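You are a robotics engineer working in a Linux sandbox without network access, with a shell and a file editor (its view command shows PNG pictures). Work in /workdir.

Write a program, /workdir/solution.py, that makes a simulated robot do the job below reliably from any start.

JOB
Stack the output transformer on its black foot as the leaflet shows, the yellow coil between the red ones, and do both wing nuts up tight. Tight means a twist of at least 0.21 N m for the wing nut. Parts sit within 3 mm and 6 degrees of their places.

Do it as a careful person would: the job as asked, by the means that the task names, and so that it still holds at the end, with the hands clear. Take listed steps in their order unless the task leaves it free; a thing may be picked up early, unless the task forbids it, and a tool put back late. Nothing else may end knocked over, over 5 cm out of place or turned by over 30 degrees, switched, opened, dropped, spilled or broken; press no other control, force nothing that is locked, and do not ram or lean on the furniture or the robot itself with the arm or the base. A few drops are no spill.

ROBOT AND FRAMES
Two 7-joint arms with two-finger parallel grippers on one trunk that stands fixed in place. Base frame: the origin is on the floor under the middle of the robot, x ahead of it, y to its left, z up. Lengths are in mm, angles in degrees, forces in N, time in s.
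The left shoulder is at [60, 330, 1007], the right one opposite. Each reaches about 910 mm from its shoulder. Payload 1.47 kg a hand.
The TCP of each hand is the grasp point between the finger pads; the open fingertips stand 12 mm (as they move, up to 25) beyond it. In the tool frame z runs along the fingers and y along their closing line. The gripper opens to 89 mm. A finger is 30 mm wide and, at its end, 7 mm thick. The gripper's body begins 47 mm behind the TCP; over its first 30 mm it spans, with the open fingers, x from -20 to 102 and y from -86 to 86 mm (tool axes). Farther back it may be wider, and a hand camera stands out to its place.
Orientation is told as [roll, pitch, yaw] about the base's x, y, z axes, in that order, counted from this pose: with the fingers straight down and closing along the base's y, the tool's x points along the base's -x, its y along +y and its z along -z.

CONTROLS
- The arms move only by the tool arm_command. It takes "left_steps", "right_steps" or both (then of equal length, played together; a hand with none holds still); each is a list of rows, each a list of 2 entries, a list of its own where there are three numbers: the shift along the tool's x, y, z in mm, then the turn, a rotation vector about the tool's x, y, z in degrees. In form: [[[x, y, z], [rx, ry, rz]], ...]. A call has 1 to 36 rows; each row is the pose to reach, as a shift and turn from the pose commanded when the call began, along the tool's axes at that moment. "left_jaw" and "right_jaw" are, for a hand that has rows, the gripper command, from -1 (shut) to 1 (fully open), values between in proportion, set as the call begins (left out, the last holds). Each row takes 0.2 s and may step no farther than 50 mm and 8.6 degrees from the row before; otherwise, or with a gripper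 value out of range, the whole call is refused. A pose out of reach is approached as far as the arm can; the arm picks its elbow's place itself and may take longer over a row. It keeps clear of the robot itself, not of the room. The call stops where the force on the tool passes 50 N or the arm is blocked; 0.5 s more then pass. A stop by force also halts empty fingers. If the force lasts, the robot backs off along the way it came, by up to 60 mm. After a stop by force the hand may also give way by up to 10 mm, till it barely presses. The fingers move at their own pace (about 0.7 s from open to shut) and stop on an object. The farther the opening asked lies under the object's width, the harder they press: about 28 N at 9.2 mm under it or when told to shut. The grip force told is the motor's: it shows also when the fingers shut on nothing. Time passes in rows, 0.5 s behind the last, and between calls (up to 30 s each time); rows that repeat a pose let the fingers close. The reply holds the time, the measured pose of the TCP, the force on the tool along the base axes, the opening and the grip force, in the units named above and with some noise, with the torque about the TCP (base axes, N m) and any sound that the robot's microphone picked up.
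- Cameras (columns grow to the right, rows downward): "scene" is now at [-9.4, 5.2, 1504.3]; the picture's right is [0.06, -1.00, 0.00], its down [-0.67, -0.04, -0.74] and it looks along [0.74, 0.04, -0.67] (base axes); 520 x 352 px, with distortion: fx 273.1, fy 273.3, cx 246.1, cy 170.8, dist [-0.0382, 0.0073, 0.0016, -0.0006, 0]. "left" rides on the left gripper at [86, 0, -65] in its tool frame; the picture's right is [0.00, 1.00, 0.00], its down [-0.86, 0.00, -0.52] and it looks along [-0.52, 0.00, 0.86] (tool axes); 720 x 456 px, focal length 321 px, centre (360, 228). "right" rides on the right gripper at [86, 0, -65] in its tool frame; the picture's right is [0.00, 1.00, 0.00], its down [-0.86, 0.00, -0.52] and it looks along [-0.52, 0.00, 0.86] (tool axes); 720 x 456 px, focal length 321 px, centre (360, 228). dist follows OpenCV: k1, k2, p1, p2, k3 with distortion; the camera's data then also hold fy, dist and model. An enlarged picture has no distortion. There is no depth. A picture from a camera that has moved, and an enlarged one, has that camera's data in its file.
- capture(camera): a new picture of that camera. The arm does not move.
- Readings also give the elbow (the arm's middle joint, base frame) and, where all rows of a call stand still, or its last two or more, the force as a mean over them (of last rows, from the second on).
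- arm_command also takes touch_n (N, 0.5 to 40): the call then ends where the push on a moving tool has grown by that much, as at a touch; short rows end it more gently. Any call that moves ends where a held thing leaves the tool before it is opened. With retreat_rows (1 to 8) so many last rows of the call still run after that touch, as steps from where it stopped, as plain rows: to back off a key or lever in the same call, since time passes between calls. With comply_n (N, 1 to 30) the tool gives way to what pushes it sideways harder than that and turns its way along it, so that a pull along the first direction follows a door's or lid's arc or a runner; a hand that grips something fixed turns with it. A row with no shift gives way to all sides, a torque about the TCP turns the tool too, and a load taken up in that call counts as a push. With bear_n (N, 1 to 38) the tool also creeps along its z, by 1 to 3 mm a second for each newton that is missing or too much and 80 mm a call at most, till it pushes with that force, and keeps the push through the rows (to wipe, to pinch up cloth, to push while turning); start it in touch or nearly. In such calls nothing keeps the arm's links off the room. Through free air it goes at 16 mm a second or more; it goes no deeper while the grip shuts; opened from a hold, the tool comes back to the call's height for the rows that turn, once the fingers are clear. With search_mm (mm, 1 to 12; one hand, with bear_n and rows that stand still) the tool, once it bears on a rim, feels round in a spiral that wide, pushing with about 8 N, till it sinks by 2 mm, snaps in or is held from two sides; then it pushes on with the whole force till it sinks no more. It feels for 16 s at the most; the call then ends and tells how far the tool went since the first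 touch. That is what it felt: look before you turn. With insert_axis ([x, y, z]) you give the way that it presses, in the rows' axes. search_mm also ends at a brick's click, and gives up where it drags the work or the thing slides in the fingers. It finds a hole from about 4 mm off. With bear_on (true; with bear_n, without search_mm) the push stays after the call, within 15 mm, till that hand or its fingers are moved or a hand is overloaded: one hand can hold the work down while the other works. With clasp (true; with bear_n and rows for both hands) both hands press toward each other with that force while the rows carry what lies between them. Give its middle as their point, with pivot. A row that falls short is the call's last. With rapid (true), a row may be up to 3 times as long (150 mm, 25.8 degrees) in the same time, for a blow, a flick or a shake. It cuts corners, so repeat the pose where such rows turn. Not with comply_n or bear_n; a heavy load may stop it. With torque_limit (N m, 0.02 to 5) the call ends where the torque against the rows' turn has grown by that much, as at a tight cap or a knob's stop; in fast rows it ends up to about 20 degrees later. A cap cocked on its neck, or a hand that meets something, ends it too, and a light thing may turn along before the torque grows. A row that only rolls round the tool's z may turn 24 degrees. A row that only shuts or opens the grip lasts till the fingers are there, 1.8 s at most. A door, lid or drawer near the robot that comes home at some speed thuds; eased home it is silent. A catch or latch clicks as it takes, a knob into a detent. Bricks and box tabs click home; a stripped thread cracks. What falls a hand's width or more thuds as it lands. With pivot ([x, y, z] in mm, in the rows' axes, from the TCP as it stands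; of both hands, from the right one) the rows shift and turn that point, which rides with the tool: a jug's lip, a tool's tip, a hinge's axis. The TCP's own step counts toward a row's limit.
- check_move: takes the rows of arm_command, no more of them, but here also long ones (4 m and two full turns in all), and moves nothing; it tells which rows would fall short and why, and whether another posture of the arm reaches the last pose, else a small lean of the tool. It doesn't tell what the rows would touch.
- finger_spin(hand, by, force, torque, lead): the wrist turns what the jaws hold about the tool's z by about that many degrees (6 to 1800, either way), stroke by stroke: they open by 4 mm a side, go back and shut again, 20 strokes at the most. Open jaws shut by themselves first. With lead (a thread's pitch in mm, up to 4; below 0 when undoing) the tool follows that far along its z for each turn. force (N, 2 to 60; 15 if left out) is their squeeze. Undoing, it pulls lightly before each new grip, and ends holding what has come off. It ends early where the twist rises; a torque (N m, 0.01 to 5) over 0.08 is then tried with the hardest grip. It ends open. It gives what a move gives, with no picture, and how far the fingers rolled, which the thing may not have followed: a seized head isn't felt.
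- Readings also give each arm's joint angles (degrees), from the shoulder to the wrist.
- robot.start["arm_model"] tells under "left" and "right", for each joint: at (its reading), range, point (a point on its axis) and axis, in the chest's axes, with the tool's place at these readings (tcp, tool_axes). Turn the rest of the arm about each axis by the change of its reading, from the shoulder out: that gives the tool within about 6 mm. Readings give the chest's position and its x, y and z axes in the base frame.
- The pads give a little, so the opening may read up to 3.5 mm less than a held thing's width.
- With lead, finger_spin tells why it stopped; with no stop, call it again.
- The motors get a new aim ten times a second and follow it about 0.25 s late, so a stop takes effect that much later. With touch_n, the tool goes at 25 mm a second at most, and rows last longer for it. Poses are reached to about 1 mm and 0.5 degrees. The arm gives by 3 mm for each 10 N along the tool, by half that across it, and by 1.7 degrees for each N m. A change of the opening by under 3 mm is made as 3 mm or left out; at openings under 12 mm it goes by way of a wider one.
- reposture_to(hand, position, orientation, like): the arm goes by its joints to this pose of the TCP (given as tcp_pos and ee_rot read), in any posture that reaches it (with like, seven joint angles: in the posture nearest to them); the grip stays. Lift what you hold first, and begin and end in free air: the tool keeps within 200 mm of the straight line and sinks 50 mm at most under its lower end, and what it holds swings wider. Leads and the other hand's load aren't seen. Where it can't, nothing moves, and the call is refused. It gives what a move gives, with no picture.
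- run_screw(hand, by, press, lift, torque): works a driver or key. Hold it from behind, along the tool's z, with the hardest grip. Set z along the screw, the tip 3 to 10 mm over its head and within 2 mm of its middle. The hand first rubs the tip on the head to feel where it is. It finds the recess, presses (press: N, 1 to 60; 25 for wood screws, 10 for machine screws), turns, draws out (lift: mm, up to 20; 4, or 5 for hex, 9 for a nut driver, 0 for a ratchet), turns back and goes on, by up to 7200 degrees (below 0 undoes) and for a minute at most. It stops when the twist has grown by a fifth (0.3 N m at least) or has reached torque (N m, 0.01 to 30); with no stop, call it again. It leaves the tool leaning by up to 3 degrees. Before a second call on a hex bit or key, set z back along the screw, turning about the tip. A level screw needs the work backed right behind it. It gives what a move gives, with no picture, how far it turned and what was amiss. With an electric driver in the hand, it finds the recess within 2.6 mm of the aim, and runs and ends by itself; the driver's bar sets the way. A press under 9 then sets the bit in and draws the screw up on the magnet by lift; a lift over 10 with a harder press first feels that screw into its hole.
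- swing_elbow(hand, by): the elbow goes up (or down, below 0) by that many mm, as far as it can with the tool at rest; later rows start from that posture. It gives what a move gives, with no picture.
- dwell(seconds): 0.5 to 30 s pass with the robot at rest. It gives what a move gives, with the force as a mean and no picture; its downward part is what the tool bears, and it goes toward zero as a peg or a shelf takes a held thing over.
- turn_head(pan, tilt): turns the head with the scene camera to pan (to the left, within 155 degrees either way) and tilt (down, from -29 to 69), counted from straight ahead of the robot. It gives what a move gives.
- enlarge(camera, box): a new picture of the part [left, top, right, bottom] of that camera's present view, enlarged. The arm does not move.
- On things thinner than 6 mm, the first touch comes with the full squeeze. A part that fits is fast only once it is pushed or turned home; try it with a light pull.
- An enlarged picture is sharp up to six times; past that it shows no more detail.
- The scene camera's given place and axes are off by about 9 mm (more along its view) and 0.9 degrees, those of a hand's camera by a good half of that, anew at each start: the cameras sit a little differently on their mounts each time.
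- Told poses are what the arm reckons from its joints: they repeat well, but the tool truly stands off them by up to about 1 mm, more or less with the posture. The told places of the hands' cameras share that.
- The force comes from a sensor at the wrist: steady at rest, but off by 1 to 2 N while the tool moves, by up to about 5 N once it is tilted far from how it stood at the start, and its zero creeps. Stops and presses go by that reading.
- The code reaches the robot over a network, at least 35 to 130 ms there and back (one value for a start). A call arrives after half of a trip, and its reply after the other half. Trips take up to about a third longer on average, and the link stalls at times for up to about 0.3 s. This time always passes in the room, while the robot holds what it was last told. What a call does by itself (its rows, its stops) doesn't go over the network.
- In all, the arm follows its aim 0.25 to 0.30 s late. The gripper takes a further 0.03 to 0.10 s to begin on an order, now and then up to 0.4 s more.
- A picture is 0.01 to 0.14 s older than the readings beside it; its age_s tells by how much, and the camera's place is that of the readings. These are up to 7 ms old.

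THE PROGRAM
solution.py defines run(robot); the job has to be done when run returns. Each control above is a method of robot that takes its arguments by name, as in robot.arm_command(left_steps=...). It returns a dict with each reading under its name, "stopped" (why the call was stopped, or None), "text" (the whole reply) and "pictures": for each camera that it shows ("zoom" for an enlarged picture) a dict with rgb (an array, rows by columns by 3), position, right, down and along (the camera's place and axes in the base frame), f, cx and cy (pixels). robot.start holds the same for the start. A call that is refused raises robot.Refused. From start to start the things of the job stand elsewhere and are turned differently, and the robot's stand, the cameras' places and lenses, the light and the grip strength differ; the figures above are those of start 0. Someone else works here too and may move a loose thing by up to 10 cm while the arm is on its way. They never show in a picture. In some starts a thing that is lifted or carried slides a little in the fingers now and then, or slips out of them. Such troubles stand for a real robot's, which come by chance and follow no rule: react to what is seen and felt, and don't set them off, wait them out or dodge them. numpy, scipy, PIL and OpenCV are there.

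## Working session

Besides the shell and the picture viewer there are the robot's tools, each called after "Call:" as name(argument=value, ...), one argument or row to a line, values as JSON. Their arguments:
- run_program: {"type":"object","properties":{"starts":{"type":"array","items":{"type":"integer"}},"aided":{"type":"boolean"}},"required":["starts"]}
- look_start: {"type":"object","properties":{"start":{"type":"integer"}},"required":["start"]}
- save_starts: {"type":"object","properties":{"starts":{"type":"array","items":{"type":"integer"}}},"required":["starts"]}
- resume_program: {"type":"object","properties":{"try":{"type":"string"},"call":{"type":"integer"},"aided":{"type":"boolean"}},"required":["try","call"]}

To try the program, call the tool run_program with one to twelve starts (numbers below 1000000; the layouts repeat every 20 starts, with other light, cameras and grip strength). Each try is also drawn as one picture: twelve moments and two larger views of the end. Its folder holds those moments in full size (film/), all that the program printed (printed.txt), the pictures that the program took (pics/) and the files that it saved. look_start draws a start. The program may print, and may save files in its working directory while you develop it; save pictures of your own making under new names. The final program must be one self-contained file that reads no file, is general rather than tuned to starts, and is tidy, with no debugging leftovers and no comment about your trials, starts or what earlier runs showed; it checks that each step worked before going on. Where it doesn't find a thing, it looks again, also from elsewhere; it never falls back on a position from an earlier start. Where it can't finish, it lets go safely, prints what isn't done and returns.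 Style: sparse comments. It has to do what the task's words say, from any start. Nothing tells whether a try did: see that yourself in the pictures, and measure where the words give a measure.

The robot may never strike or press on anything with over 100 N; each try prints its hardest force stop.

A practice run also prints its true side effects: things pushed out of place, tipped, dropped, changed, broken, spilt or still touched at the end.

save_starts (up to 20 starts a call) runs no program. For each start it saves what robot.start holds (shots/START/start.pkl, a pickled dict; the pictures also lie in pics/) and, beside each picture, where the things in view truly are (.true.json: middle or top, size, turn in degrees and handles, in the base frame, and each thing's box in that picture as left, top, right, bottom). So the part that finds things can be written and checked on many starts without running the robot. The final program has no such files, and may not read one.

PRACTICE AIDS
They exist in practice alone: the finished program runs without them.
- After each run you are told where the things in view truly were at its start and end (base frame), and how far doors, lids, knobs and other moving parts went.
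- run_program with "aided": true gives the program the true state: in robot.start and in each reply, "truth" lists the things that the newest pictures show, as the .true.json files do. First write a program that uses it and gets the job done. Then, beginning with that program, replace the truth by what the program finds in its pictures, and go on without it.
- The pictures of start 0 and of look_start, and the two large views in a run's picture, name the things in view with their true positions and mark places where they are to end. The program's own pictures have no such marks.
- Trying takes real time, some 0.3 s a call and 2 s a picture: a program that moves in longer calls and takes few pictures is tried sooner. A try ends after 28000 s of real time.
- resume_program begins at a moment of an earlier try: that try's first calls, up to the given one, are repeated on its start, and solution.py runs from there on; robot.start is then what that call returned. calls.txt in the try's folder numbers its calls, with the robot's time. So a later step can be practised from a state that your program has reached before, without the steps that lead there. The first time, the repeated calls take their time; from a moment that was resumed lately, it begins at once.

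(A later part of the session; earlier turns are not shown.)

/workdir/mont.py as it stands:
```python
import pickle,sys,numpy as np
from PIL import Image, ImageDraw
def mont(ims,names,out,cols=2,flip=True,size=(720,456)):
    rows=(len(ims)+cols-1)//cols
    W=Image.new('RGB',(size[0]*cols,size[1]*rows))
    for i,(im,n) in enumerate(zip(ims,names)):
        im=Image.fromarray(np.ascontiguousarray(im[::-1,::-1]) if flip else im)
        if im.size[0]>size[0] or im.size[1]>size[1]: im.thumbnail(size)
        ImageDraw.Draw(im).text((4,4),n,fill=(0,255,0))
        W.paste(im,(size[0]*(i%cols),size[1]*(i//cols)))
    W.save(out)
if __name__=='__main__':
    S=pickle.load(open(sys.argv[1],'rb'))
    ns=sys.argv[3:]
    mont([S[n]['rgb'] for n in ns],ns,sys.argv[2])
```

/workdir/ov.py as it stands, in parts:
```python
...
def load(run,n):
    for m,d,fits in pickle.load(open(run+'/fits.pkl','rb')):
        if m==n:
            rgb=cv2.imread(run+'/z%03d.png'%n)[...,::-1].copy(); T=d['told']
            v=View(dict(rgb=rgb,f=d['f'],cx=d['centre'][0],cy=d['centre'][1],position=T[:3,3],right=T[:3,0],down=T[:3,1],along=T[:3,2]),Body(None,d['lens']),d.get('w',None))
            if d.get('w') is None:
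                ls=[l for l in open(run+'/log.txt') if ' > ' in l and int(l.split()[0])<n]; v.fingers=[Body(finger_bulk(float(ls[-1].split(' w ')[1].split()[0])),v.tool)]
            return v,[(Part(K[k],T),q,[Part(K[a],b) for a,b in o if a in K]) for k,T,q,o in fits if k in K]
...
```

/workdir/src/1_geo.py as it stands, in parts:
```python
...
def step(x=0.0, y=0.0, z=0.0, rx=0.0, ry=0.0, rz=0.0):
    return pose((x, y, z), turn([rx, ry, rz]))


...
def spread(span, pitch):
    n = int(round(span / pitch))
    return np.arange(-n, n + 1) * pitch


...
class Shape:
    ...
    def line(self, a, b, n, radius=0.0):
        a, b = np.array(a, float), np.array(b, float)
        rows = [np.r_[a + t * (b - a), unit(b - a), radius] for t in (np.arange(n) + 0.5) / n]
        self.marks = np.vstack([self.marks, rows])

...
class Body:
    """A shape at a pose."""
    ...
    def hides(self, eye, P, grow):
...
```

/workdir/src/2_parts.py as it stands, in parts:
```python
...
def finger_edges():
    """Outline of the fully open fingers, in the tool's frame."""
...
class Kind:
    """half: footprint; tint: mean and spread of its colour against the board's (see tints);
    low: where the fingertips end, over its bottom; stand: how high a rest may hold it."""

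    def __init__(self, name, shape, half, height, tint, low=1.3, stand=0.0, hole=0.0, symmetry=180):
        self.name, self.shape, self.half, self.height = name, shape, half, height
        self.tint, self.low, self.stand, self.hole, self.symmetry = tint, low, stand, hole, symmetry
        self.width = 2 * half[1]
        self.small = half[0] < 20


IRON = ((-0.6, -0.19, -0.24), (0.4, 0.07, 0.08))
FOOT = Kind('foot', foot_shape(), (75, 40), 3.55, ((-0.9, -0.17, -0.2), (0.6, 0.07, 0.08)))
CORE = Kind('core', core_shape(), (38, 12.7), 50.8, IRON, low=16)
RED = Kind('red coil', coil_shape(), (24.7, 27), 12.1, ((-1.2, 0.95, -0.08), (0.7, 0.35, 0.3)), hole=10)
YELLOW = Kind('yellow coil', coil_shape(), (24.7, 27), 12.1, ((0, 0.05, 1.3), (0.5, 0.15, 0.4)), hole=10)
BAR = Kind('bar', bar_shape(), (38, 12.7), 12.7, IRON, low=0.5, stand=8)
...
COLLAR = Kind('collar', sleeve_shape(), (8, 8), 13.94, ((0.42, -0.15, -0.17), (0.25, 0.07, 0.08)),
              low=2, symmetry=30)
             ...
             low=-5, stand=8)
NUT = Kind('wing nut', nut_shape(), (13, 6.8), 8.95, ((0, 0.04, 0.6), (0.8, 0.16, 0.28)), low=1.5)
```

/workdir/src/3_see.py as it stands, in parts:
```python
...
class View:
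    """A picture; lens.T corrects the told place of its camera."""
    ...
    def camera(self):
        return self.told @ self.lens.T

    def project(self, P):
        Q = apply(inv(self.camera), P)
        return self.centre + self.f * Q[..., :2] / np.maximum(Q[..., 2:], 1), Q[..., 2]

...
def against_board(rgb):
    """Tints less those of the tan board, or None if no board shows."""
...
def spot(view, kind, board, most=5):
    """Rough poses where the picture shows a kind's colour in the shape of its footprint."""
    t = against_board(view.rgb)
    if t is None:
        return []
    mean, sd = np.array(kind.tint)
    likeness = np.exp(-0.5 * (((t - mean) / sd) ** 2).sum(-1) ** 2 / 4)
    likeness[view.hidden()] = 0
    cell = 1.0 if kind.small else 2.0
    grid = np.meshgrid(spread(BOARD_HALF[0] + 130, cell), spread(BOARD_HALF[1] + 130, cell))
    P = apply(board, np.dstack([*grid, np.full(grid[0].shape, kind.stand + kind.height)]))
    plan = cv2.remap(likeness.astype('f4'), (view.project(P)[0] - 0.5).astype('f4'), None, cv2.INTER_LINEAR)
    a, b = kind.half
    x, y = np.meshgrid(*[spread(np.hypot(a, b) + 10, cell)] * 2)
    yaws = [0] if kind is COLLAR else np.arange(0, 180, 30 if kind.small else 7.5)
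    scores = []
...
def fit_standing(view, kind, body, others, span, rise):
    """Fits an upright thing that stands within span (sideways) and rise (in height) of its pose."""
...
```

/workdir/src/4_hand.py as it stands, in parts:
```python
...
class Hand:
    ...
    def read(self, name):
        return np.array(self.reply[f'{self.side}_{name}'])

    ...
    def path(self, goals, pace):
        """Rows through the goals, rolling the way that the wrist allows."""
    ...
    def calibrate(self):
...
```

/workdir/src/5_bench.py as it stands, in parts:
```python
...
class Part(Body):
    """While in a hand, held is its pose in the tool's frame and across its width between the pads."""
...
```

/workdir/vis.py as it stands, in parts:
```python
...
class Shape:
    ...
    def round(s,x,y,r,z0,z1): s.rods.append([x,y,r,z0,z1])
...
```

```bash
cd /workdir && awk '$1>=236 && $1<=300' runs/023_start0/log.txt | cut -c1-250
```

```text
236 425s    > r 13 {'touch_n': 5.0} [694.4, 2.5, 877.9] [-0.1, 3.9, -151.3] F [-0.6, -0.1, 0.9] Tz -0.01 w 13.6 stopped in row 11 (right hand): the force on the tool changed by as much as was asked; the commanded pose now lies on the row's line, as f
237 426s    > r 1 {'right_jaw': -0.47} [694.4, 2.5, 877.9] [-0.1, 3.9, -151.3] F [-0.7, -0.3, 0.5] Tz -0.02 w 23.5 
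238 427s    > r 3  [694.4, 2.3, 905.1] [-0.1, 3.9, -151.3] F [-0.2, 0.0, 0.4] Tz -0.03 w 23.5 
239 428s    > r 1 {'right_jaw': 1.0} [694.4, 2.3, 905.0] [-0.1, 3.9, -151.3] F [-0.2, -0.2, 0.5] Tz -0.03 w 88.4 
240 428s      fit wing nut [695.7 4.0 851.7 y-149.6 t0.0] 0.86 z240
240 428s      fit foot [695.7 -50.1 757.4 y89.7 t0.0] 0.00 z240
240 428s   seat off [  0.12   0.24   0.34   0.01  -0.02 120.66]
240 428s BUILD 10 wing nut 
241 431s    > r 9 {'right_jaw': 1.0} [663.7, -252.7, 998.3] [0.2, 21.9, -179.8] F [0.1, -0.5, 0.6] Tz 0.01 w 88.4 
243 433s    > r 5 {'right_jaw': 1.0} [568.2, -373.2, 987.6] [0.0, 0.1, 171.4] F [0.0, -0.1, 0.0] Tz -0.02 w 88.4 
244 436s    > l 12 {'left_jaw': -0.64} [568.4, -49.9, 804.0] [-0.1, 0.0, 179.7] F [-0.3, 0.0, 0.3] Tz 0.01 w 15.6 
245 439s    > l 17 {'touch_n': 5.0} [568.6, -50.4, 781.6] [-0.1, -0.1, 179.7] F [-0.3, 0.3, 0.8] Tz 0.01 w 15.6 stopped in row 13 (left hand): the force on the tool changed by as much as was asked; the commanded pose now lies on the row's line, as fa
246 440s    > l 2  [569.0, -50.2, 801.5] [-0.1, 0.0, 179.8] F [-0.3, 0.1, 0.0] Tz 0.01 w 15.6 
246 440s   felt 755.7
247 442s    > l 4  [568.3, -50.0, 911.2] [-0.1, 0.0, 179.7] F [-0.5, 0.2, 0.2] Tz 0.0 w 15.6 
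248 443s    > l 3 {'left_jaw': 1.0} [635.6, -49.7, 969.5] [0.1, 15.1, 179.8] F [-0.3, -0.1, 0.3] Tz 0.01 w 88.4 
250 445s    > l 9 {'left_jaw': 1.0} [673.9, -49.4, 908.8] [4.7, 0.7, -130.2] F [-0.2, 0.0, 0.2] Tz 0.01 w 88.4 
251 445s      fit foot [695.0 -49.9 755.7 y90.2 t0.0] 0.94 z249
251 445s      fit foot [695.0 -49.9 755.7 y90.2 t0.0] 0.91 z249
252 447s    > l 5 {'left_jaw': 1.0} [739.2, 2.1, 893.3] [10.9, 3.0, -130.5] F [-0.1, 0.1, -0.1] Tz 0.01 w 88.4 
254 450s    > l 13 {'left_jaw': 1.0} [739.7, 1.8, 893.7] [0.1, 11.4, 154.2] F [-0.4, -0.3, 0.1] Tz 0.02 w 88.4 
256 454s    > l 13 {'left_jaw': 1.0} [739.7, 1.9, 894.4] [-11.1, 2.9, 78.9] F [-0.4, -0.1, 0.0] Tz 0.02 w 88.4 
257 454s      lying wing nut [744.  -0. 762.] 0.62[717.1 -26.5 757.5 y-62.5 t74.9] 0.34[741.4 -4.1 746.4 y60.9 t4.7] [253, 255, 257]
257 454s   NOTE I(None)
258 461s    > l 4 {'left_jaw': 1.0} [734.6, 28.3, 893.6] [-7.7, 2.2, 80.8] F [-0.1, 0.1, -0.1] Tz 0.0 w 88.4 
260 465s    > l 13 {'left_jaw': 1.0} [734.4, 28.2, 893.9] [0.0, 8.1, 156.1] F [0.1, 0.1, 0.2] Tz 0.01 w 88.4 
262 468s    > l 13 {'left_jaw': 1.0} [734.1, 28.2, 894.1] [7.8, 2.0, -128.9] F [-0.2, 0.1, 0.3] Tz 0.01 w 88.4 
263 468s      lying wing nut [737.  27. 762.] 0.37[726.3 6.6 755.8 y4.0 t89.9] 0.33[729.0 34.6 756.9 y-68.5 t68.5] [259, 261, 263]
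263 468s   NOTE I(None)
264 476s    > l 9 {'left_jaw': 1.0} [565.5, 266.5, 986.8] [0.1, 0.0, -149.5] F [-0.4, -0.1, -0.4] Tz 0.01 w 88.4 
265 480s    > r 12 {'right_jaw': -0.64} [567.4, -51.5, 802.8] [0.1, -0.1, -179.8] F [-0.6, 0.1, 0.3] Tz -0.02 w 16.0 
266 482s    > r 17 {'touch_n': 5.0} [568.1, -50.8, 782.5] [0.1, -0.1, -179.8] F [-0.2, -0.4, 0.9] Tz -0.02 w 16.0 stopped in row 11 (right hand): the force on the tool changed by as much as was asked; the commanded pose now lies on the row's line, as
267 483s    > r 2  [568.3, -51.3, 802.4] [0.1, 0.0, -179.9] F [-0.3, -0.2, 0.1] Tz -0.02 w 16.0 
267 483s   felt 757.1
268 485s    > r 4  [567.4, -51.3, 908.7] [0.0, 0.1, -179.9] F [-0.1, 0.2, 0.4] Tz -0.02 w 16.0 
269 486s    > r 4 {'right_jaw': 1.0} [634.2, -51.2, 969.7] [-0.2, 15.1, -179.9] F [-0.2, -0.5, 0.7] Tz 0.0 w 88.7 
271 488s    > r 8 {'right_jaw': 1.0} [674.8, -51.2, 910.4] [0.1, -0.1, 130.1] F [-0.1, -0.3, 0.3] Tz -0.02 w 88.7 
272 488s      fit foot [695.7 -50.2 757.2 y90.1 t0.0] 0.97 z270
272 488s      fit foot [695.7 -50.2 757.2 y90.1 t0.0] 0.94 z270
273 491s    > r 6 {'right_jaw': 1.0} [741.2, -127.5, 895.5] [-1.8, 0.3, 121.6] F [0.1, 0.3, 0.3] Tz -0.02 w 88.7 
275 494s    > r 13 {'right_jaw': 1.0} [741.1, -127.0, 894.8] [0.0, 1.6, -163.5] F [-0.2, -0.2, -0.1] Tz -0.01 w 88.7 
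277 497s    > r 13 {'right_jaw': 1.0} [741.1, -126.5, 895.7] [1.8, 0.7, -88.3] F [-0.1, 0.2, 0.3] Tz -0.01 w 88.7 
278 497s      lying wing nut [ 742. -126.  762.] 0.34[711.7 -136.9 759.3 y36.8 t66.0] 0.33[711.5 -137.0 759.1 y-33.2 t66.1] [274, 276, 278]
278 497s   NOTE I(None)
279 506s    > r 10 {'right_jaw': 1.0} [568.2, -373.4, 987.3] [-0.1, 0.1, -147.2] F [-0.5, -0.2, 0.5] Tz -0.02 w 88.7 
280 507s    > l 6 {'left_jaw': 1.0} [661.8, 146.9, 998.5] [0.1, 21.9, -179.6] F [-0.4, 0.1, 0.1] Tz 0.0 w 88.4 
282 509s    > l 5 {'left_jaw': 1.0} [566.3, 266.9, 987.6] [0.2, -0.1, -178.4] F [0.0, 0.3, -0.3] Tz 0.01 w 88.4 
283 512s    > r 10 {'right_jaw': 1.0} [698.9, -148.1, 894.6] [0.2, 0.1, -89.2] F [0.0, 0.3, 0.1] Tz -0.02 w 88.7 
285 515s    > r 13 {'right_jaw': 1.0} [698.3, -148.1, 895.7] [-0.1, 0.1, -164.2] F [-0.2, 0.0, 0.3] Tz -0.02 w 88.7 
287 519s    > r 13 {'right_jaw': 1.0} [699.5, -148.6, 894.8] [0.0, 0.1, 120.9] F [-0.2, -0.2, 0.0] Tz -0.02 w 88.7 
288 519s      lying wing nut [ 699. -147.  762.] 0.45[668.1 -126.4 756.2 y-84.1 t88.3] 0.33[660.4 -124.5 732.3 y147.2 t66.8] [284, 286, 288]
288 519s   NOTE I(None)
289 526s    > r 9 {'right_jaw': 1.0} [568.7, -373.8, 987.8] [-0.1, 0.2, 137.6] F [0.2, 0.0, 0.3] Tz -0.02 w 88.7 
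290 529s    > l 12 {'left_jaw': -0.64} [567.6, -51.6, 804.5] [0.0, -0.1, -179.8] F [-0.1, 0.2, -0.6] Tz 0.01 w 16.3 
291 533s    > l 17 {'touch_n': 5.0} [568.2, -51.7, 781.7] [0.0, -0.1, -179.8] F [-0.3, 0.3, 0.3] Tz 0.01 w 16.3 stopped in row 13 (left hand): the force on the tool changed by as much as was asked; the commanded pose now lies on the row's line, as fa
292 534s    > l 2  [568.2, -51.6, 801.7] [0.0, -0.1, -179.8] F [-0.3, 0.3, -0.2] Tz 0.0 w 16.3 
292 534s   felt 755.7
293 535s    > l 4  [568.2, -51.5, 910.8] [0.0, -0.1, -179.8] F [0.0, 0.4, -0.5] Tz 0.01 w 16.3 
294 536s    > l 3 {'left_jaw': 1.0} [635.6, -51.0, 970.3] [-0.2, 14.9, -179.9] F [-0.1, -0.1, 0.1] Tz 0.01 w 88.7 
296 539s    > l 9 {'left_jaw': 1.0} [673.2, -49.8, 909.3] [4.8, 0.6, -130.2] F [-0.1, 0.1, -0.3] Tz 0.0 w 88.7 
297 539s      fit foot [695.2 -50.0 755.5 y89.9 t0.0] 0.92 z295
297 539s      fit foot [695.2 -50.0 755.5 y89.9 t0.0] 0.86 z295
298 540s    > l 4 {'left_jaw': 1.0} [687.8, 34.6, 893.7] [0.3, -0.1, -130.0] F [-0.2, 0.2, -0.3] Tz 0.01 w 88.7 
300 544s    > l 13 {'left_jaw': 1.0} [687.9, 33.9, 893.6] [0.2, 0.2, 155.0] F [-0.3, 0.1, -0.4] Tz 0.01 w 88.7 
```

```bash
cd /workdir && awk '$1<=14' runs/023_start0/log.txt | cut -c1-200; ls runs/023_start0/pics | head -20; cat lib.py
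```

```text
1 1s    > l 2 {'left_jaw': 1.0} [520.2, 250.3, 1022.5] [0.0, 0.2, -0.1] F [0.1, 0.0, 0.2] Tz 0.0 w 88.7 
2 2s    > r 3 {'right_jaw': 1.0} [519.7, -250.0, 1102.4] [0.0, 0.2, -0.1] F [-0.2, -0.1, 0.1] Tz 0.0 w 88.7 
3 7s    > l 0  [666.8, 144.3, 998.2] [-0.1, 21.7, 179.5] F [0.0, 0.1, 0.2] Tz 0.0 w 88.7 
4 8s    > l 2  [665.8, 144.1, 998.4] [-0.1, 22.2, 179.4] F [-0.1, -0.2, 0.2] Tz 0.01 w 88.7 
6 8s      fit - [666.3 144.6 997.7 y179.5 t22.2] 1.00 z005
8 8s      fit foot [697.1 -51.3 756.3 y90.2 t0.0] 0.81 z008
9 22s    > r 0  [664.1, -252.3, 996.6] [-0.2, 22.2, 180.0] F [-0.3, -0.1, 0.8] Tz 0.01 w 88.7 
10 23s    > r 2  [663.1, -252.4, 995.8] [0.4, 21.7, -179.3] F [-0.3, -0.2, 0.9] Tz 0.01 w 88.7 
12 23s      fit - [663.4 -252.0 996.0 y-179.4 t21.7] 1.00 z011
13 23s BUILD 0 core cor1.23 red1.37 red1.40 yel1.31 bar1.43 cha1.25 col1.00 col1.11 str1.11 win0.94
13 23s   plan ('left', [0, 13, 0])
14 32s    > r 5 {'right_jaw': 1.0} [568.5, -373.1, 986.4] [0.1, 0.0, 171.9] F [-0.2, 0.5, 0.1] Tz -0.01 w 88.7 
000_left.json
000_left.png
000_right.json
000_right.png
000_scene.json
000_scene.png
006_zoom.json
006_zoom.png
007_zoom.json
007_zoom.png
008_left.json
008_left.png
009_zoom.json
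009_zoom.png
013_zoom.json
013_zoom.png
014_zoom.json
014_zoom.png
015_right.json
015_right.png
import glob,pickle
for _f in sorted(glob.glob('/workdir/src/*.py')): exec(compile(open(_f).read(),_f,'exec'))
np.set_printoptions(precision=2,suppress=True,linewidth=200)
from mont import mont
def draw(view,body,others=(),im=None,col=(0,255,0)):
    im=(255*(view.rgb/255.)**.7).astype('u1') if im is None else im
    P,D=view.visible(body,others)
    if len(P)==0: return im
    uv=view.project(apply(body.T,P))[0]; t=unit(view.project(apply(body.T,P+.1*D))[0]-uv)
    for p,d in zip(uv-.5,t): cv2.line(im,tuple(((p-2*d)*16).round().astype(int)),tuple(((p+2*d)*16).round().astype(int)),col,1,cv2.LINE_AA,4)
    return im
```

```bash
cd /workdir && python3 -c "
import cv2
a=cv2.imread('runs/023_start0/pics/015_right.png'); b=cv2.imread('runs/023_start0/pics/008_left.png')
import numpy as np
cv2.imwrite('pics/m.png',cv2.resize(np.vstack([a,b]),None,fx=1.5,fy=1.5))"; cat sm.py; cat ov.py; cat t2.py; cat patch_mess.py
```

```text
import sys,glob,re
for d in sorted(glob.glob('runs/'+sys.argv[1]+'*')):
    L=open(d+'/log.txt').read().split('\n'); o=[]
    for l in L:
        w=l.split()
        if 'BUILD' in l: o.append('|'+w[3]+w[4][:3]+'@'+w[0]+(' '+' '.join(w[5:]) if w[3]=='0' else ''))
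        elif 'TROUBLE' in l and ' in build' not in l: o.append('T@'+w[0]+':'+' '.join(w[5:])[:60])
        elif 'search_mm' in l: o.append('SEARCH@'+w[0])
        elif 'touch_n' in l and "'touch_n': 5" in l: o.append('v')
        elif ' NOTE ' in l: o.append(' '.join(w[3:]))
        elif 'Error' in l: o.append(l[:100])
    print(d[5:],' '.join(o),L[-2].split()[1] if len(L)>1 and len(L[-2].split())>1 else '')
from lib import *
import sys
K={k.name:k for k in LOOSE+(FOOT,)}
def load(run,n):
    for m,d,fits in pickle.load(open(run+'/fits.pkl','rb')):
        if m==n:
            rgb=cv2.imread(run+'/z%03d.png'%n)[...,::-1].copy(); T=d['told']
            v=View(dict(rgb=rgb,f=d['f'],cx=d['centre'][0],cy=d['centre'][1],position=T[:3,3],right=T[:3,0],down=T[:3,1],along=T[:3,2]),Body(None,d['lens']),d.get('w',None))
            if d.get('w') is None:
                ls=[l for l in open(run+'/log.txt') if ' > ' in l and int(l.split()[0])<n]; v.fingers=[Body(finger_bulk(float(ls[-1].split(' w ')[1].split()[0])),v.tool)]
            return v,[(Part(K[k],T),q,[Part(K[a],b) for a,b in o if a in K]) for k,T,q,o in fits if k in K]
if __name__=='__main__':
    run=glob.glob('runs/'+sys.argv[1]+'*')[0]; ims=[]
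    for n in sys.argv[2:]:
        v,fits=load(run,int(n)); im=(255*(v.rgb/255.)**.7).astype('u1'); last={p.kind.name:(p,q,o) for p,q,o in fits}
        for (p,q,o),col in zip(last.values(),((0,255,0),(255,0,255),(0,255,255))): draw(v,p,o,im,col)
        ims.append(im)
    mont(ims,sys.argv[2:],'pics/m.png')
from lib import *
import sys,time
K={k.name:k for k in LOOSE+(FOOT,)}
def mk(d):
    T=d['told']; return View(dict(rgb=d['rgb'],f=d['f'],cx=d['centre'][0],cy=d['centre'][1],position=T[:3,3],right=T[:3,0],down=T[:3,1],along=T[:3,2]),Body(None,d['lens']),88.7)
def one(a):
    d,i,x=a; kind=K[x['kind']]; V=[mk(v) for v in x['views']]; t=time.time()
    sp=sorted(spot(V[0],kind,x['board']),key=lambda s:norm(s[1][:2,3]-x['near'][:2]))
    mid=np.r_[x['near'][:2],x['board'][2,3]+kind.stand/2+min(kind.height,36)/2]
    F=fit_lying(V[1:],kind,mid,[Part(FOOT,x['foot'])]); F=[f for f in F if Part(kind,f[1]).points[:,2].min()>x['board'][2,3]-(9 if d[-1]=='3' else 3)]; q,T=F[0]
    alt=[f for f in F if apart(kind,f[1],T)>4]; sp.append((alt[0][0],alt[0][1]) if alt else (0,T)); sp=sp[:1]+sp[-1:]
    c=apply(T,(0,0,kind.height/2))
    im=draw(V[1],Body(kind.shape,T))
    return '%s %d %-11s q%.2f %s tilt %.0f yaw %.0f low %.1f spot %s %.0fs'%(d[14:],i,x['kind'],q,c.round(),tilt_of(T),yaw_of(T),apply(T,kind.shape.marks[:,:3])[:,2].min(),[('%.2f'%s,int(norm(S[:2,3]-c[:2]))) for s,S in sp[:2]],time.time()-t),im
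if __name__=='__main__':
    from multiprocessing import Pool
    A=[(d,i,x) for p in sys.argv[1].split(',') for d in sorted(glob.glob('runs/'+p+'*')) for i,x in enumerate(pickle.load(open(d+'/mess.pkl','rb'))) if len(sys.argv)<3 or x['kind'][:3] in sys.argv[2]]
    R=Pool(2).map(one,A)
    for r in R: print(r[0])
    mont([r[1] for r in R],[r[0][:18] for r in R],'pics/m.png',cols=5,size=(320,203))


def mess(self):
    import pickle
    self.prepare()
    rng = np.random.default_rng(int(abs(self.robot.start['left_tcp_pos'][0]) * 10))
    data = []
    force = rng.random() < 2 and FORCE[0]; 
    for place in LEAFLET:
        kind = place.kind
        try:
            part = self.find(kind)
            hand, yaw, lean, _ = self.plan(part, LEAFLET[0])
            if hand is not self.measured_by: self.take_bearings(hand)
            self.take(hand, part, yaw, lean)
            hard = rng.random() < 0.5
            a = rng.uniform(0, 2 * np.pi); off = rng.uniform(0, 14) * np.array([np.cos(a), np.sin(a), 0])
            rx, ry = (rng.choice([-1, 1]) * 38, rng.uniform(-10, 10)) if hard else rng.uniform(-8, 8, 2)
            if hard and kind.small and rng.random() < .6: rx, ry = rng.uniform(-20, 20), 52
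            T = raised(hand.aim, 30)
            hand.go(T, pace=15)
            tip = pose(apply(T, (0, 0, 15)))
            T2 = pose(off) @ tip @ pose(R=T[:3, :3] @ turn([rx, -ry, 0]) @ T[:3, :3].T) @ inv(tip) @ T @ step(rz=rng.uniform(-25, 25))
            if False:
                r = self.robot.check_move(**{hand.side + '_steps': [step_of(inv(hand.aim) @ X).reshape(2, 3).tolist() for X in (T2, pose((400, 0, 0)) @ T2)]})
                print({k: v for k, v in r.items() if not k.startswith(('left_', 'right_', 'chest'))})
            hand.go(T2, pace=20)
            hand.jaws(OPEN)
            near = apply(hand.tool, (0, 0, 15))
            hand.go(raised(hand.aim, 40))
            views = []
            for roll in (-45, 45):
                T = pose((*near[:2], self.floor + STUD_TOP + 35))
                self.cross(hand, pose(T[:3, 3], attitude(hand.bearing(T) + 180 + roll)))
                if not views: views.append(hand.shoot())
                r = 35 + kind.half[0]
                views.append(hand.zoom(np.array([(*near[:2], self.floor + 10)]) + [(r, 0, 0), (-r, 0, 0), (0, r, 0), (0, -r, 0)]))
            data.append(dict(kind=kind.name, near=near, board=self.board, foot=self.foot.T, hard=hard,
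                             views=[dict(rgb=v.rgb, f=v.f, centre=v.centre, told=v.told, lens=v.lens.T) for v in views]))
            log('NOTE', kind.name, hard)
        except Trouble as t:
            log('TROUBLE mess', t); hand.go(raised(hand.aim, 60)); hand.jaws(OPEN)
            self.loose = [p for p in self.loose if p is not part]
    pickle.dump(data, open('mess.pkl', 'wb'))
FORCE = [1]
Job.work = mess
```

View /workdir/pics/m.png

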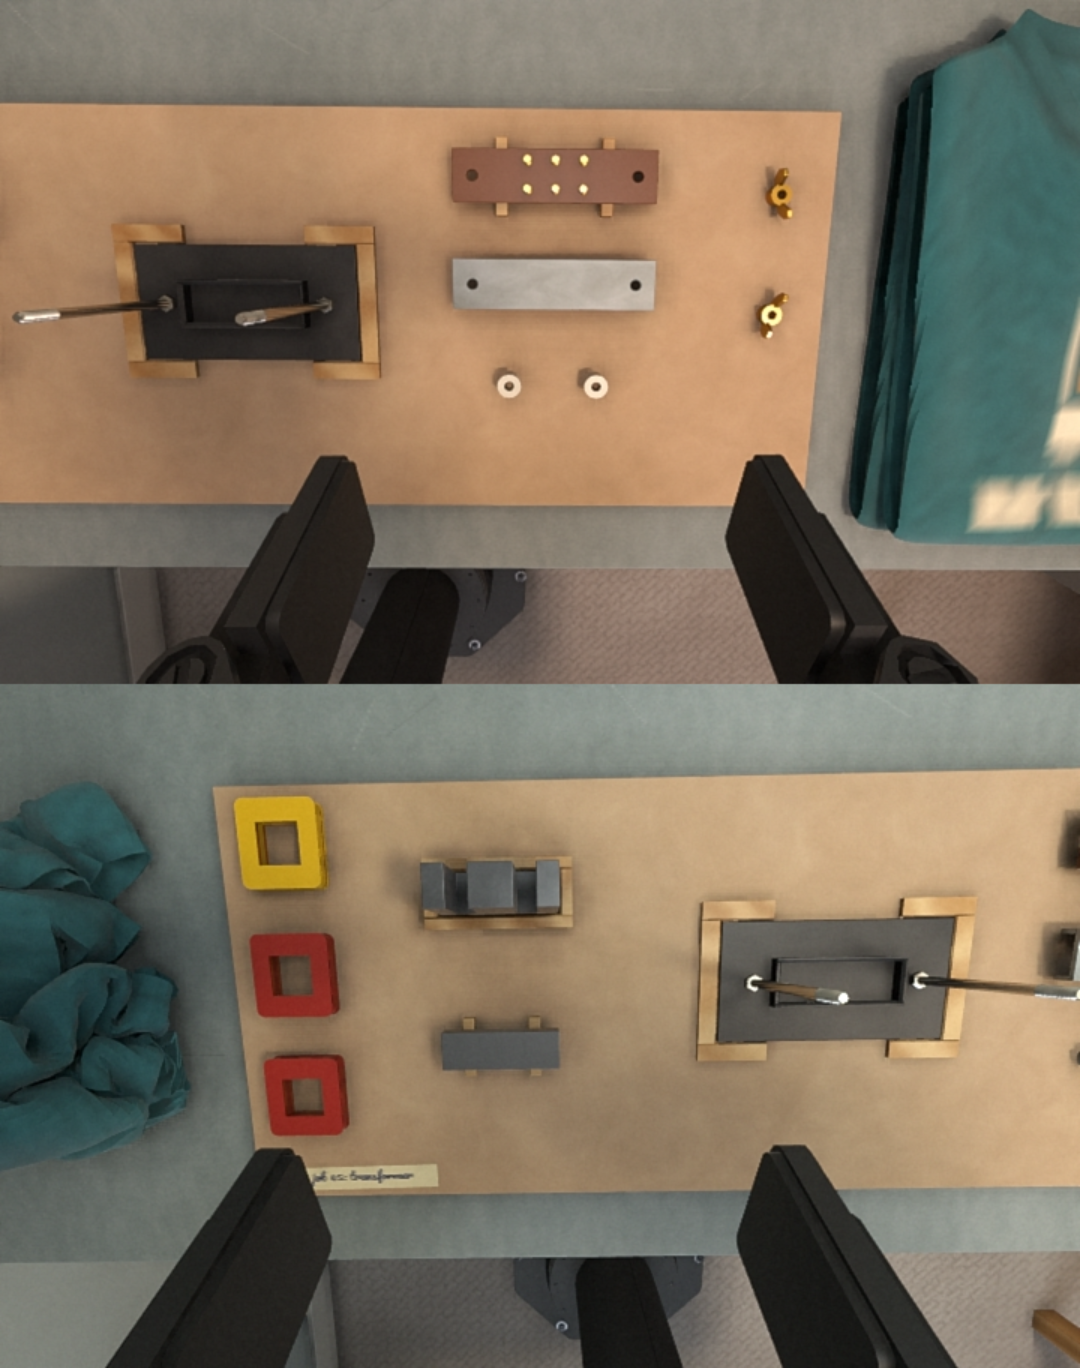

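```bash
cd /workdir && ls; ls runs; cat runs/023_start0/pics/015_right.json; ls runs/023_start0/pics | grep -E "right.png|left.png"
```

```text
ba.pkl
ba.py
base.py
dev.py
dump.py
e1.py
kin.py
lens.pkl
lib.py
log.txt
mk.sh
models.py
mont.py
mounts.pkl
mv.py
ov.pkl
ov.py
patch_mess.py
pics
rect.py
runs
shots
sm.py
solution.py
src
src_v1
st.py
start0
t.py
t2.py
t3.py
vis.py
002_start0
003_start0
004_start0
005_start0
006_start0
007_start0
008_start100
008_start101
008_start103
008_start104
008_start106
008_start109
008_start110
008_start113
008_start115
008_start116
008_start118
008_start119
009_start0
010_start0
011_start0
012_start0
013_start1
013_start2
013_start3
013_start4
014_start1
015_start1
016_start1
017_start1
018_start1
019_start10
019_start2
019_start3
019_start5
019_start6
019_start7
019_start8
019_start9
020_start10
020_start3
020_start9
021_start10
021_start3
021_start9
022_start3
022_start8
022_start9
023_start0
023_start3
{"position": [719.3, -250.8, 1088.3], "right": [0.0108, -0.9999, 0.0066], "down": [-0.9864, -0.0095, 0.164], "along": [-0.1639, -0.0083, -0.9865], "f": 321.0, "cx": 360.0, "cy": 228.0, "age_s": 0.091}000_left.png
000_right.png
008_left.png
015_right.png
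110_right.png
139_right.png
280_right.png
322_left.png
348_right.png
369_right.png
378_right.png
419_right.png
429_right.png
438_right.png
448_right.png
457_right.png
498_right.png
508_right.png
548_right.png
558_right.png
567_right.png
576_right.png
```

```bash
cd /workdir && cat > sv.py <<'E'
from lib import *
import json,os,sys
def pic(p):
    d=json.load(open(p[:-4]+'.json')); d['rgb']=cv2.imread(p)[...,::-1].copy(); return d
def surveys():
    if os.path.exists('sv.pkl'): S=pickle.load(open('sv.pkl','rb'))
    else: S={}
    for d in sorted(glob.glob('runs/*')):
        if d[5:8]<'008' : continue
        for side in 'left','right':
            if (d,side) in S: continue
            F=sorted(glob.glob(d+'/pics/*.png')); full=[f for f in F if f.endswith(side+'.png') and '/000_' not in f]
            if not full: continue
            i=F.index(full[0]); Z=F[i-2:i]
            if not all('zoom' in z for z in Z): continue
            lens=Body(None,np.eye(4)); V=[View(pic(z),lens) for z in Z]
            q=calibrate(V,Body(finger_edges(),V[0].tool))
            S[d,side]=(full[0],lens.T,q)
    pickle.dump(S,open('sv.pkl','wb'))
    out={}
    for (d,side),(p,L,q) in S.items():
        if q>.8: out[d[8:],side,int(d[5:8])]=View(pic(p),Body(None,L),88.7)
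    return out
BOARD=step(686,-50,757,rz=90)
TRUE={'core':[(756,170)],'bar':[(656,170)],'red coil':[(624,305),(706,305)],'yellow coil':[(788,305)],'channel':[(711,-260)],'strip':[(781,-260)],'collar':[(641,-230),(641,-290)],'wing nut':[(691,-410),(771,-410)]}
if __name__=='__main__':
    S=surveys(); seen=set()
    for (d,side,n),v in S.items():
        if (d,side) in seen or side!='right': continue
        seen.add((d,side)); o=''
        for kind in (NUT,COLLAR):
            F=spot(v,kind,BOARD)
            t=[max([s for s,T in F if norm(T[:2,3]-p)<10],default=0) for p in TRUE[kind.name]]
            f=max([s for s,T in F if min(norm(T[:2,3]-p) for p in TRUE[kind.name])>=10],default=0)
            o+=' %s %.2f %.2f f%.2f'%(kind.name[:3],*t,f)
        print(n,d,o)
E
time python3 sv.py
```

```text
Traceback (most recent call last):
  File "/workdir/sv.py", line 27, in <module>
    S=surveys(); seen=set()
  File "/workdir/sv.py", line 17, in surveys
    q=calibrate(V,Body(finger_edges(),V[0].tool))
                                      ~^^^
IndexError: list index out of range

real	0m0.530s
user	0m0.633s
sys	0m0.056s
```

```bash
cd /workdir && sed -i "s/if not all('zoom' in z for z in Z): continue/if len(Z)<2 or not all('zoom' in z for z in Z): continue/" sv.py && time python3 sv.py
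```

```text
12 _start0  win 0.00 0.54 f0.41 col 0.75 0.71 f0.56
13 _start1  win 0.56 0.63 f0.48 col 0.77 0.79 f0.51
13 _start2  win 0.00 0.58 f0.45 col 0.75 0.78 f0.55
13 _start4  win 0.00 0.61 f0.46 col 0.75 0.78 f0.57
19 _start3  win 0.50 0.58 f0.46 col 0.75 0.77 f0.56
19 _start5  win 0.47 0.57 f0.50 col 0.74 0.77 f0.53
19 _start6  win 0.61 0.61 f0.41 col 0.76 0.79 f0.49
19 _start7  win 0.00 0.60 f0.44 col 0.77 0.80 f0.54
19 _start8  win 0.00 0.54 f0.45 col 0.76 0.77 f0.52
20 _start10  win 0.00 0.54 f0.48 col 0.73 0.72 f0.55
20 _start9  win 0.65 0.63 f0.44 col 0.77 0.78 f0.49
real	0m28.697s
user	0m28.056s
sys	0m1.098s
```

```bash
cd /workdir && cat > t4.py <<'E'
from sv import *
S=surveys(); seen=set(); ims=[]; names=[]
for (d,side,n),v in S.items():
    if (d,side) in seen or side!='right': continue
    seen.add((d,side)); t=against_board(v.rgb)
    mean,sd=np.array(NUT.tint); L=np.exp(-0.5*(((t-mean)/sd)**2).sum(-1)**2/4)
    for p in TRUE['wing nut']:
        u,w=v.project(np.array([*p,765.]))[0].astype(int)
        ims.append(cv2.resize(v.rgb[w-20:w+20,u-20:u+20],None,fx=4,fy=4)); names.append(d)
        ims.append(cv2.resize(np.dstack([(255*L[w-20:w+20,u-20:u+20]).astype('u1')]*3),None,fx=4,fy=4)); names.append('')
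    print(d,[(round(float(s),2),T[:2,3].round()) for s,T in spot(v,NUT,BOARD,8)])
mont(ims,names,'pics/m.png',cols=8,size=(160,160))
E
python3 t4.py
```

```text
_start0 [(0.54, array([ 774., -409.])), (0.41, array([735.,  28.])), (0.37, array([ 741., -126.])), (0.36, array([649.,  22.])), (0.36, array([742.,  -1.])), (0.33, array([677.,  29.])), (0.32, array([ 692., -134.])), (0.3, array([ 650., -128.]))]
_start1 [(0.63, array([ 774., -409.])), (0.56, array([ 695., -410.])), (0.48, array([737.,  26.])), (0.47, array([651.,  20.])), (0.44, array([743.,  -2.])), (0.44, array([679.,  27.])), (0.42, array([ 742., -127.])), (0.39, array([ 695., -134.]))]
_start2 [(0.58, array([ 773., -408.])), (0.45, array([735.,  28.])), (0.42, array([ 740., -126.])), (0.41, array([742.,  -1.])), (0.4, array([ 693., -134.])), (0.39, array([677.,  28.])), (0.39, array([649.,  22.])), (0.36, array([ 694., -409.]))]
_start4 [(0.61, array([ 773., -409.])), (0.46, array([736.,  27.])), (0.43, array([650.,  21.])), (0.42, array([742.,  -2.])), (0.41, array([ 741., -126.])), (0.41, array([678.,  28.])), (0.4, array([ 693., -134.])), (0.35, array([ 694., -409.]))]
_start3 [(0.58, array([ 773., -407.])), (0.5, array([ 694., -409.])), (0.46, array([734.,  23.])), (0.45, array([650.,  16.])), (0.43, array([741.,  -5.])), (0.41, array([ 741., -128.])), (0.4, array([677.,  23.])), (0.37, array([ 694., -137.]))]
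_start5 [(0.57, array([ 776., -409.])), (0.5, array([737.,  27.])), (0.48, array([651.,  20.])), (0.47, array([ 697., -411.])), (0.44, array([743.,  -2.])), (0.42, array([678.,  28.])), (0.4, array([ 743., -126.])), (0.37, array([710.,  28.]))]
_start6 [(0.61, array([ 692., -410.])), (0.61, array([ 773., -409.])), (0.41, array([736.,  27.])), (0.4, array([650.,  22.])), (0.4, array([ 742., -126.])), (0.37, array([678.,  28.])), (0.37, array([742.,  -2.])), (0.35, array([ 692., -134.]))]
_start7 [(0.6, array([ 776., -408.])), (0.44, array([737.,  27.])), (0.43, array([ 743., -126.])), (0.42, array([651.,  21.])), (0.41, array([679.,  28.])), (0.4, array([744.,  -1.])), (0.39, array([ 695., -134.])), (0.38, array([ 697., -409.]))]
_start8 [(0.54, array([ 776., -410.])), (0.45, array([739.,  29.])), (0.44, array([ 744., -126.])), (0.43, array([652.,  23.])), (0.42, array([745.,  -0.])), (0.41, array([681.,  30.])), (0.41, array([ 697., -411.])), (0.38, array([ 696., -135.]))]
_start10 [(0.54, array([ 774., -407.])), (0.48, array([735.,  29.])), (0.45, array([649.,  23.])), (0.43, array([677.,  30.])), (0.43, array([742.,   1.])), (0.4, array([ 741., -124.])), (0.38, array([ 694., -133.])), (0.37, array([709.,  30.]))]
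_start9 [(0.65, array([ 691., -410.])), (0.63, array([ 771., -409.])), (0.44, array([ 741., -126.])), (0.42, array([735.,  28.])), (0.41, array([649.,  22.])), (0.4, array([677.,  29.])), (0.4, array([742.,  -1.])), (0.37, array([ 693., -134.]))]
```

View /workdir/pics/m.png

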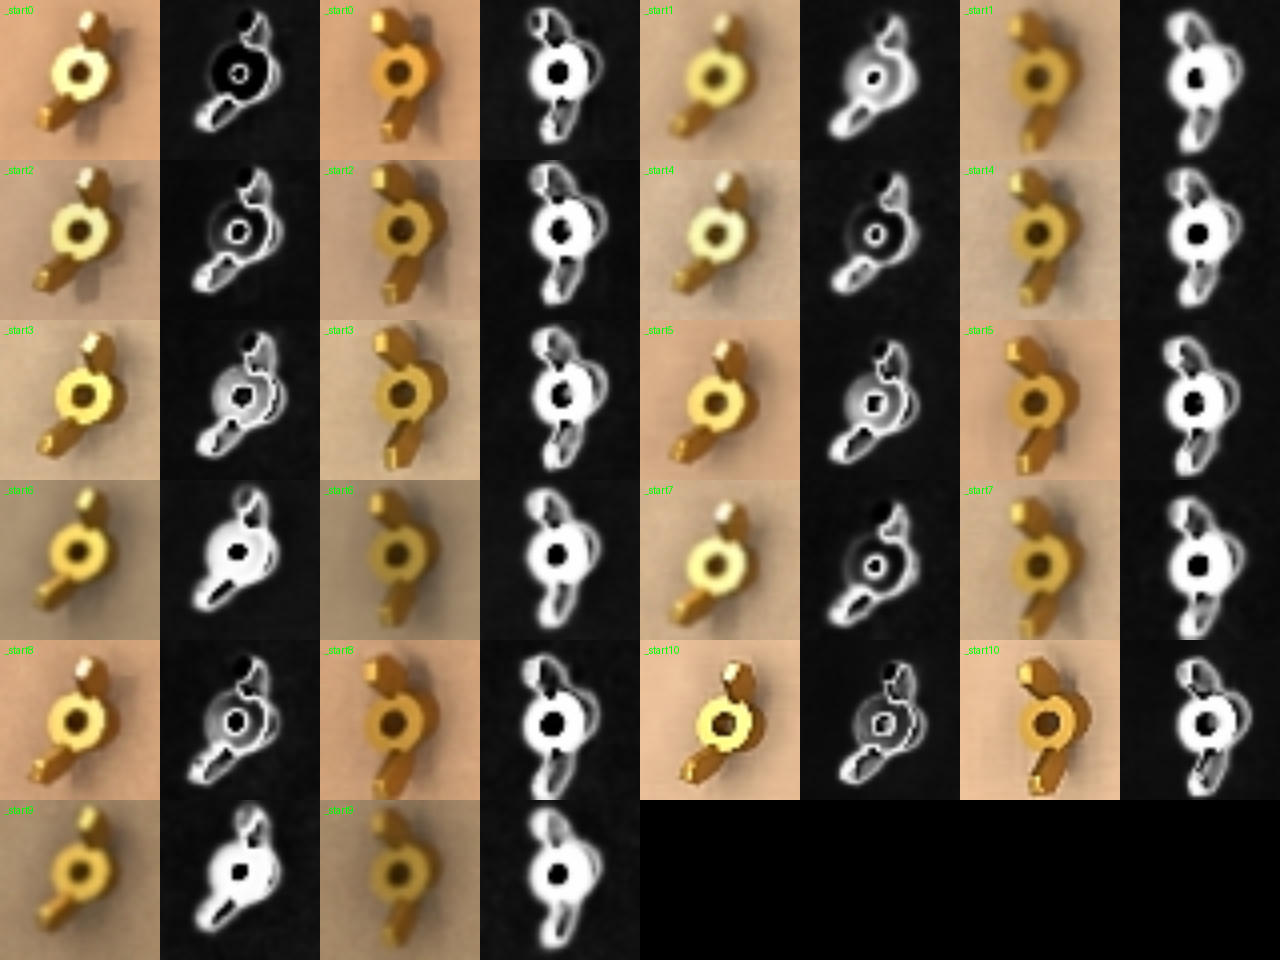

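```bash
cd /workdir && cat > t4.py <<'E'
from sv import *
import matplotlib; 
E
cat > t4.py <<'E'
from sv import *
S=surveys(); seen=set(); im=np.full((600,1200,3),255,'u1')
def put(t,col):
    for g,a,b in t:
        cv2.circle(im,(int(200+b*220),int(300-a*500)),1,col,-1); cv2.circle(im,(int(800+b*220),int(200-g*200)),1,col,-1)
for (d,side,n),v in S.items():
    if (d,side) in seen or side!='right': continue
    seen.add((d,side)); t=against_board(v.rgb); eye=v.camera[:3,3]
    for k,p in enumerate(TRUE['wing nut']):
        nut=Part(NUT,step(p[0]+2,p[1],757)); fit_standing(v,NUT,nut,(),8,3)
        x,y=np.meshgrid(spread(25,1),spread(25,1)); P=np.c_[x.ravel()+p[0],y.ravel()+p[1],np.full(x.size,750.)]
        P=P[nut.hides(eye,P,-.5)]; uv=v.project(P)[0].astype(int); put(t[uv[:,1],uv[:,0]],((255,0,0),(0,160,0))[k])
    for p in ((737,27),(650,21),(742,-126),(678,28)):
        u,w=v.project(np.array([*p,766.]))[0].astype(int); put(t[w-3:w+4,u-3:u+4].reshape(-1,3),(0,0,255))
for b in np.arange(-.5,1.6,.5):
    for x0 in 200,800: cv2.line(im,(int(x0+b*220),0),(int(x0+b*220),600),(150,150,150))
for a in np.arange(-.4,.5,.2): cv2.line(im,(0,int(300-a*500)),(590,int(300-a*500)),(150,150,150))
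for g in np.arange(-2,.6,.5): cv2.line(im,(610,int(200-g*200)),(1200,int(200-g*200)),(150,150,150))
cv2.imwrite('pics/m.png',im[...,::-1])
E
python3 t4.py
```

```text
(no output)
```

View /workdir/pics/m.png

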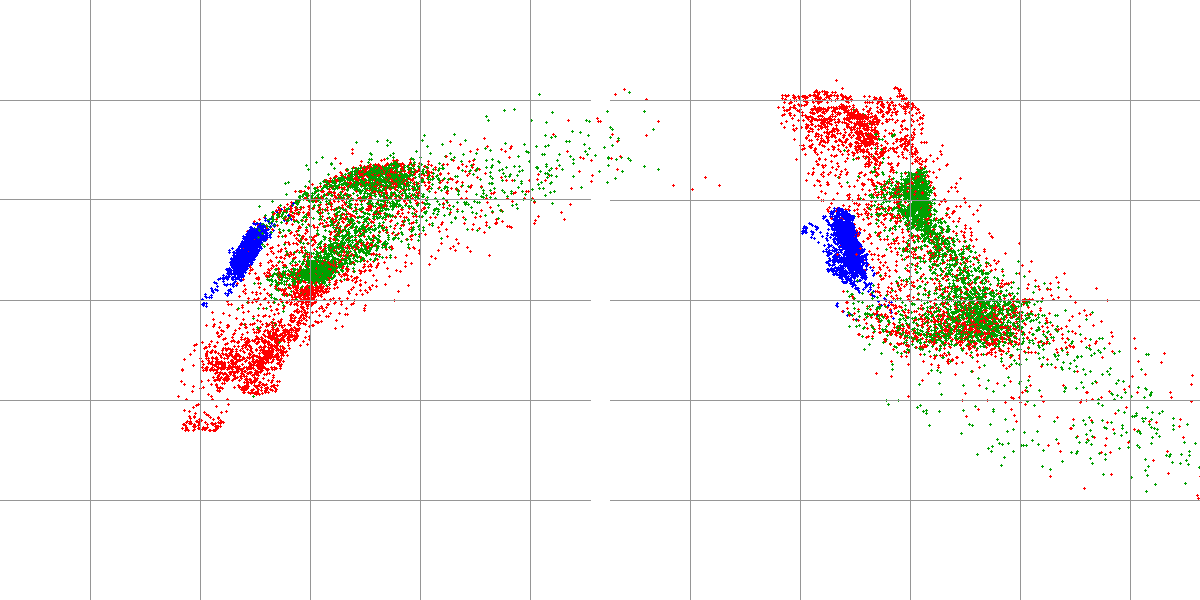

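```bash
cd /workdir && python3 - <<'E'
import re
p='src/2_parts.py'; s=open(p).read()
s=s.replace('''    """half: footprint; tint: mean and spread of its colour against the board's (see tints);''','''    """half: footprint; tint: means and spreads of its colours against the board's (see tints);''')
s=s.replace("IRON = ((-0.6, -0.19, -0.24), (0.4, 0.07, 0.08))\n","""IRON = ((-0.6, -0.19, -0.24), (0.4, 0.07, 0.08))
BRASS = (((0.4, -0.12, 0.22), (0, 0.06, 0.58), (-0.7, 0.22, 0.9)),
         ((0.18, 0.1, 0.2), (0.3, 0.12, 0.17), (0.5, 0.12, 0.35)))
""")
s=s.replace("8.95, ((0, 0.04, 0.6), (0.8, 0.16, 0.28)), low=1.5)","8.95, BRASS, low=1.5)")
open(p,'w').write(s)
p='src/3_see.py'; s=open(p).read()
s=s.replace("""    likeness = np.exp(-0.5 * (((t - mean) / sd) ** 2).sum(-1) ** 2 / 4)
""","""    likeness = np.exp(-(((t[:, :, None] - mean) / sd) ** 2).sum(-1).min(-1) ** 2 / 8)
""")
open(p,'w').write(s)
E
python3 sv.py
```

```text
12 _start0  win 0.41 0.73 f0.00 col 0.75 0.71 f0.56
13 _start1  win 0.60 0.73 f0.00 col 0.77 0.79 f0.51
13 _start2  win 0.64 0.72 f0.00 col 0.75 0.78 f0.55
13 _start4  win 0.57 0.69 f0.00 col 0.75 0.78 f0.57
19 _start3  win 0.63 0.68 f0.00 col 0.75 0.77 f0.56
19 _start5  win 0.68 0.75 f0.00 col 0.74 0.77 f0.53
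19 _start6  win 0.57 0.73 f0.19 col 0.76 0.79 f0.49
19 _start7  win 0.62 0.71 f0.00 col 0.77 0.80 f0.54
19 _start8  win 0.66 0.73 f0.00 col 0.76 0.77 f0.52
20 _start10  win 0.63 0.73 f0.00 col 0.73 0.72 f0.55
20 _start9  win 0.68 0.70 f0.20 col 0.77 0.78 f0.49
```

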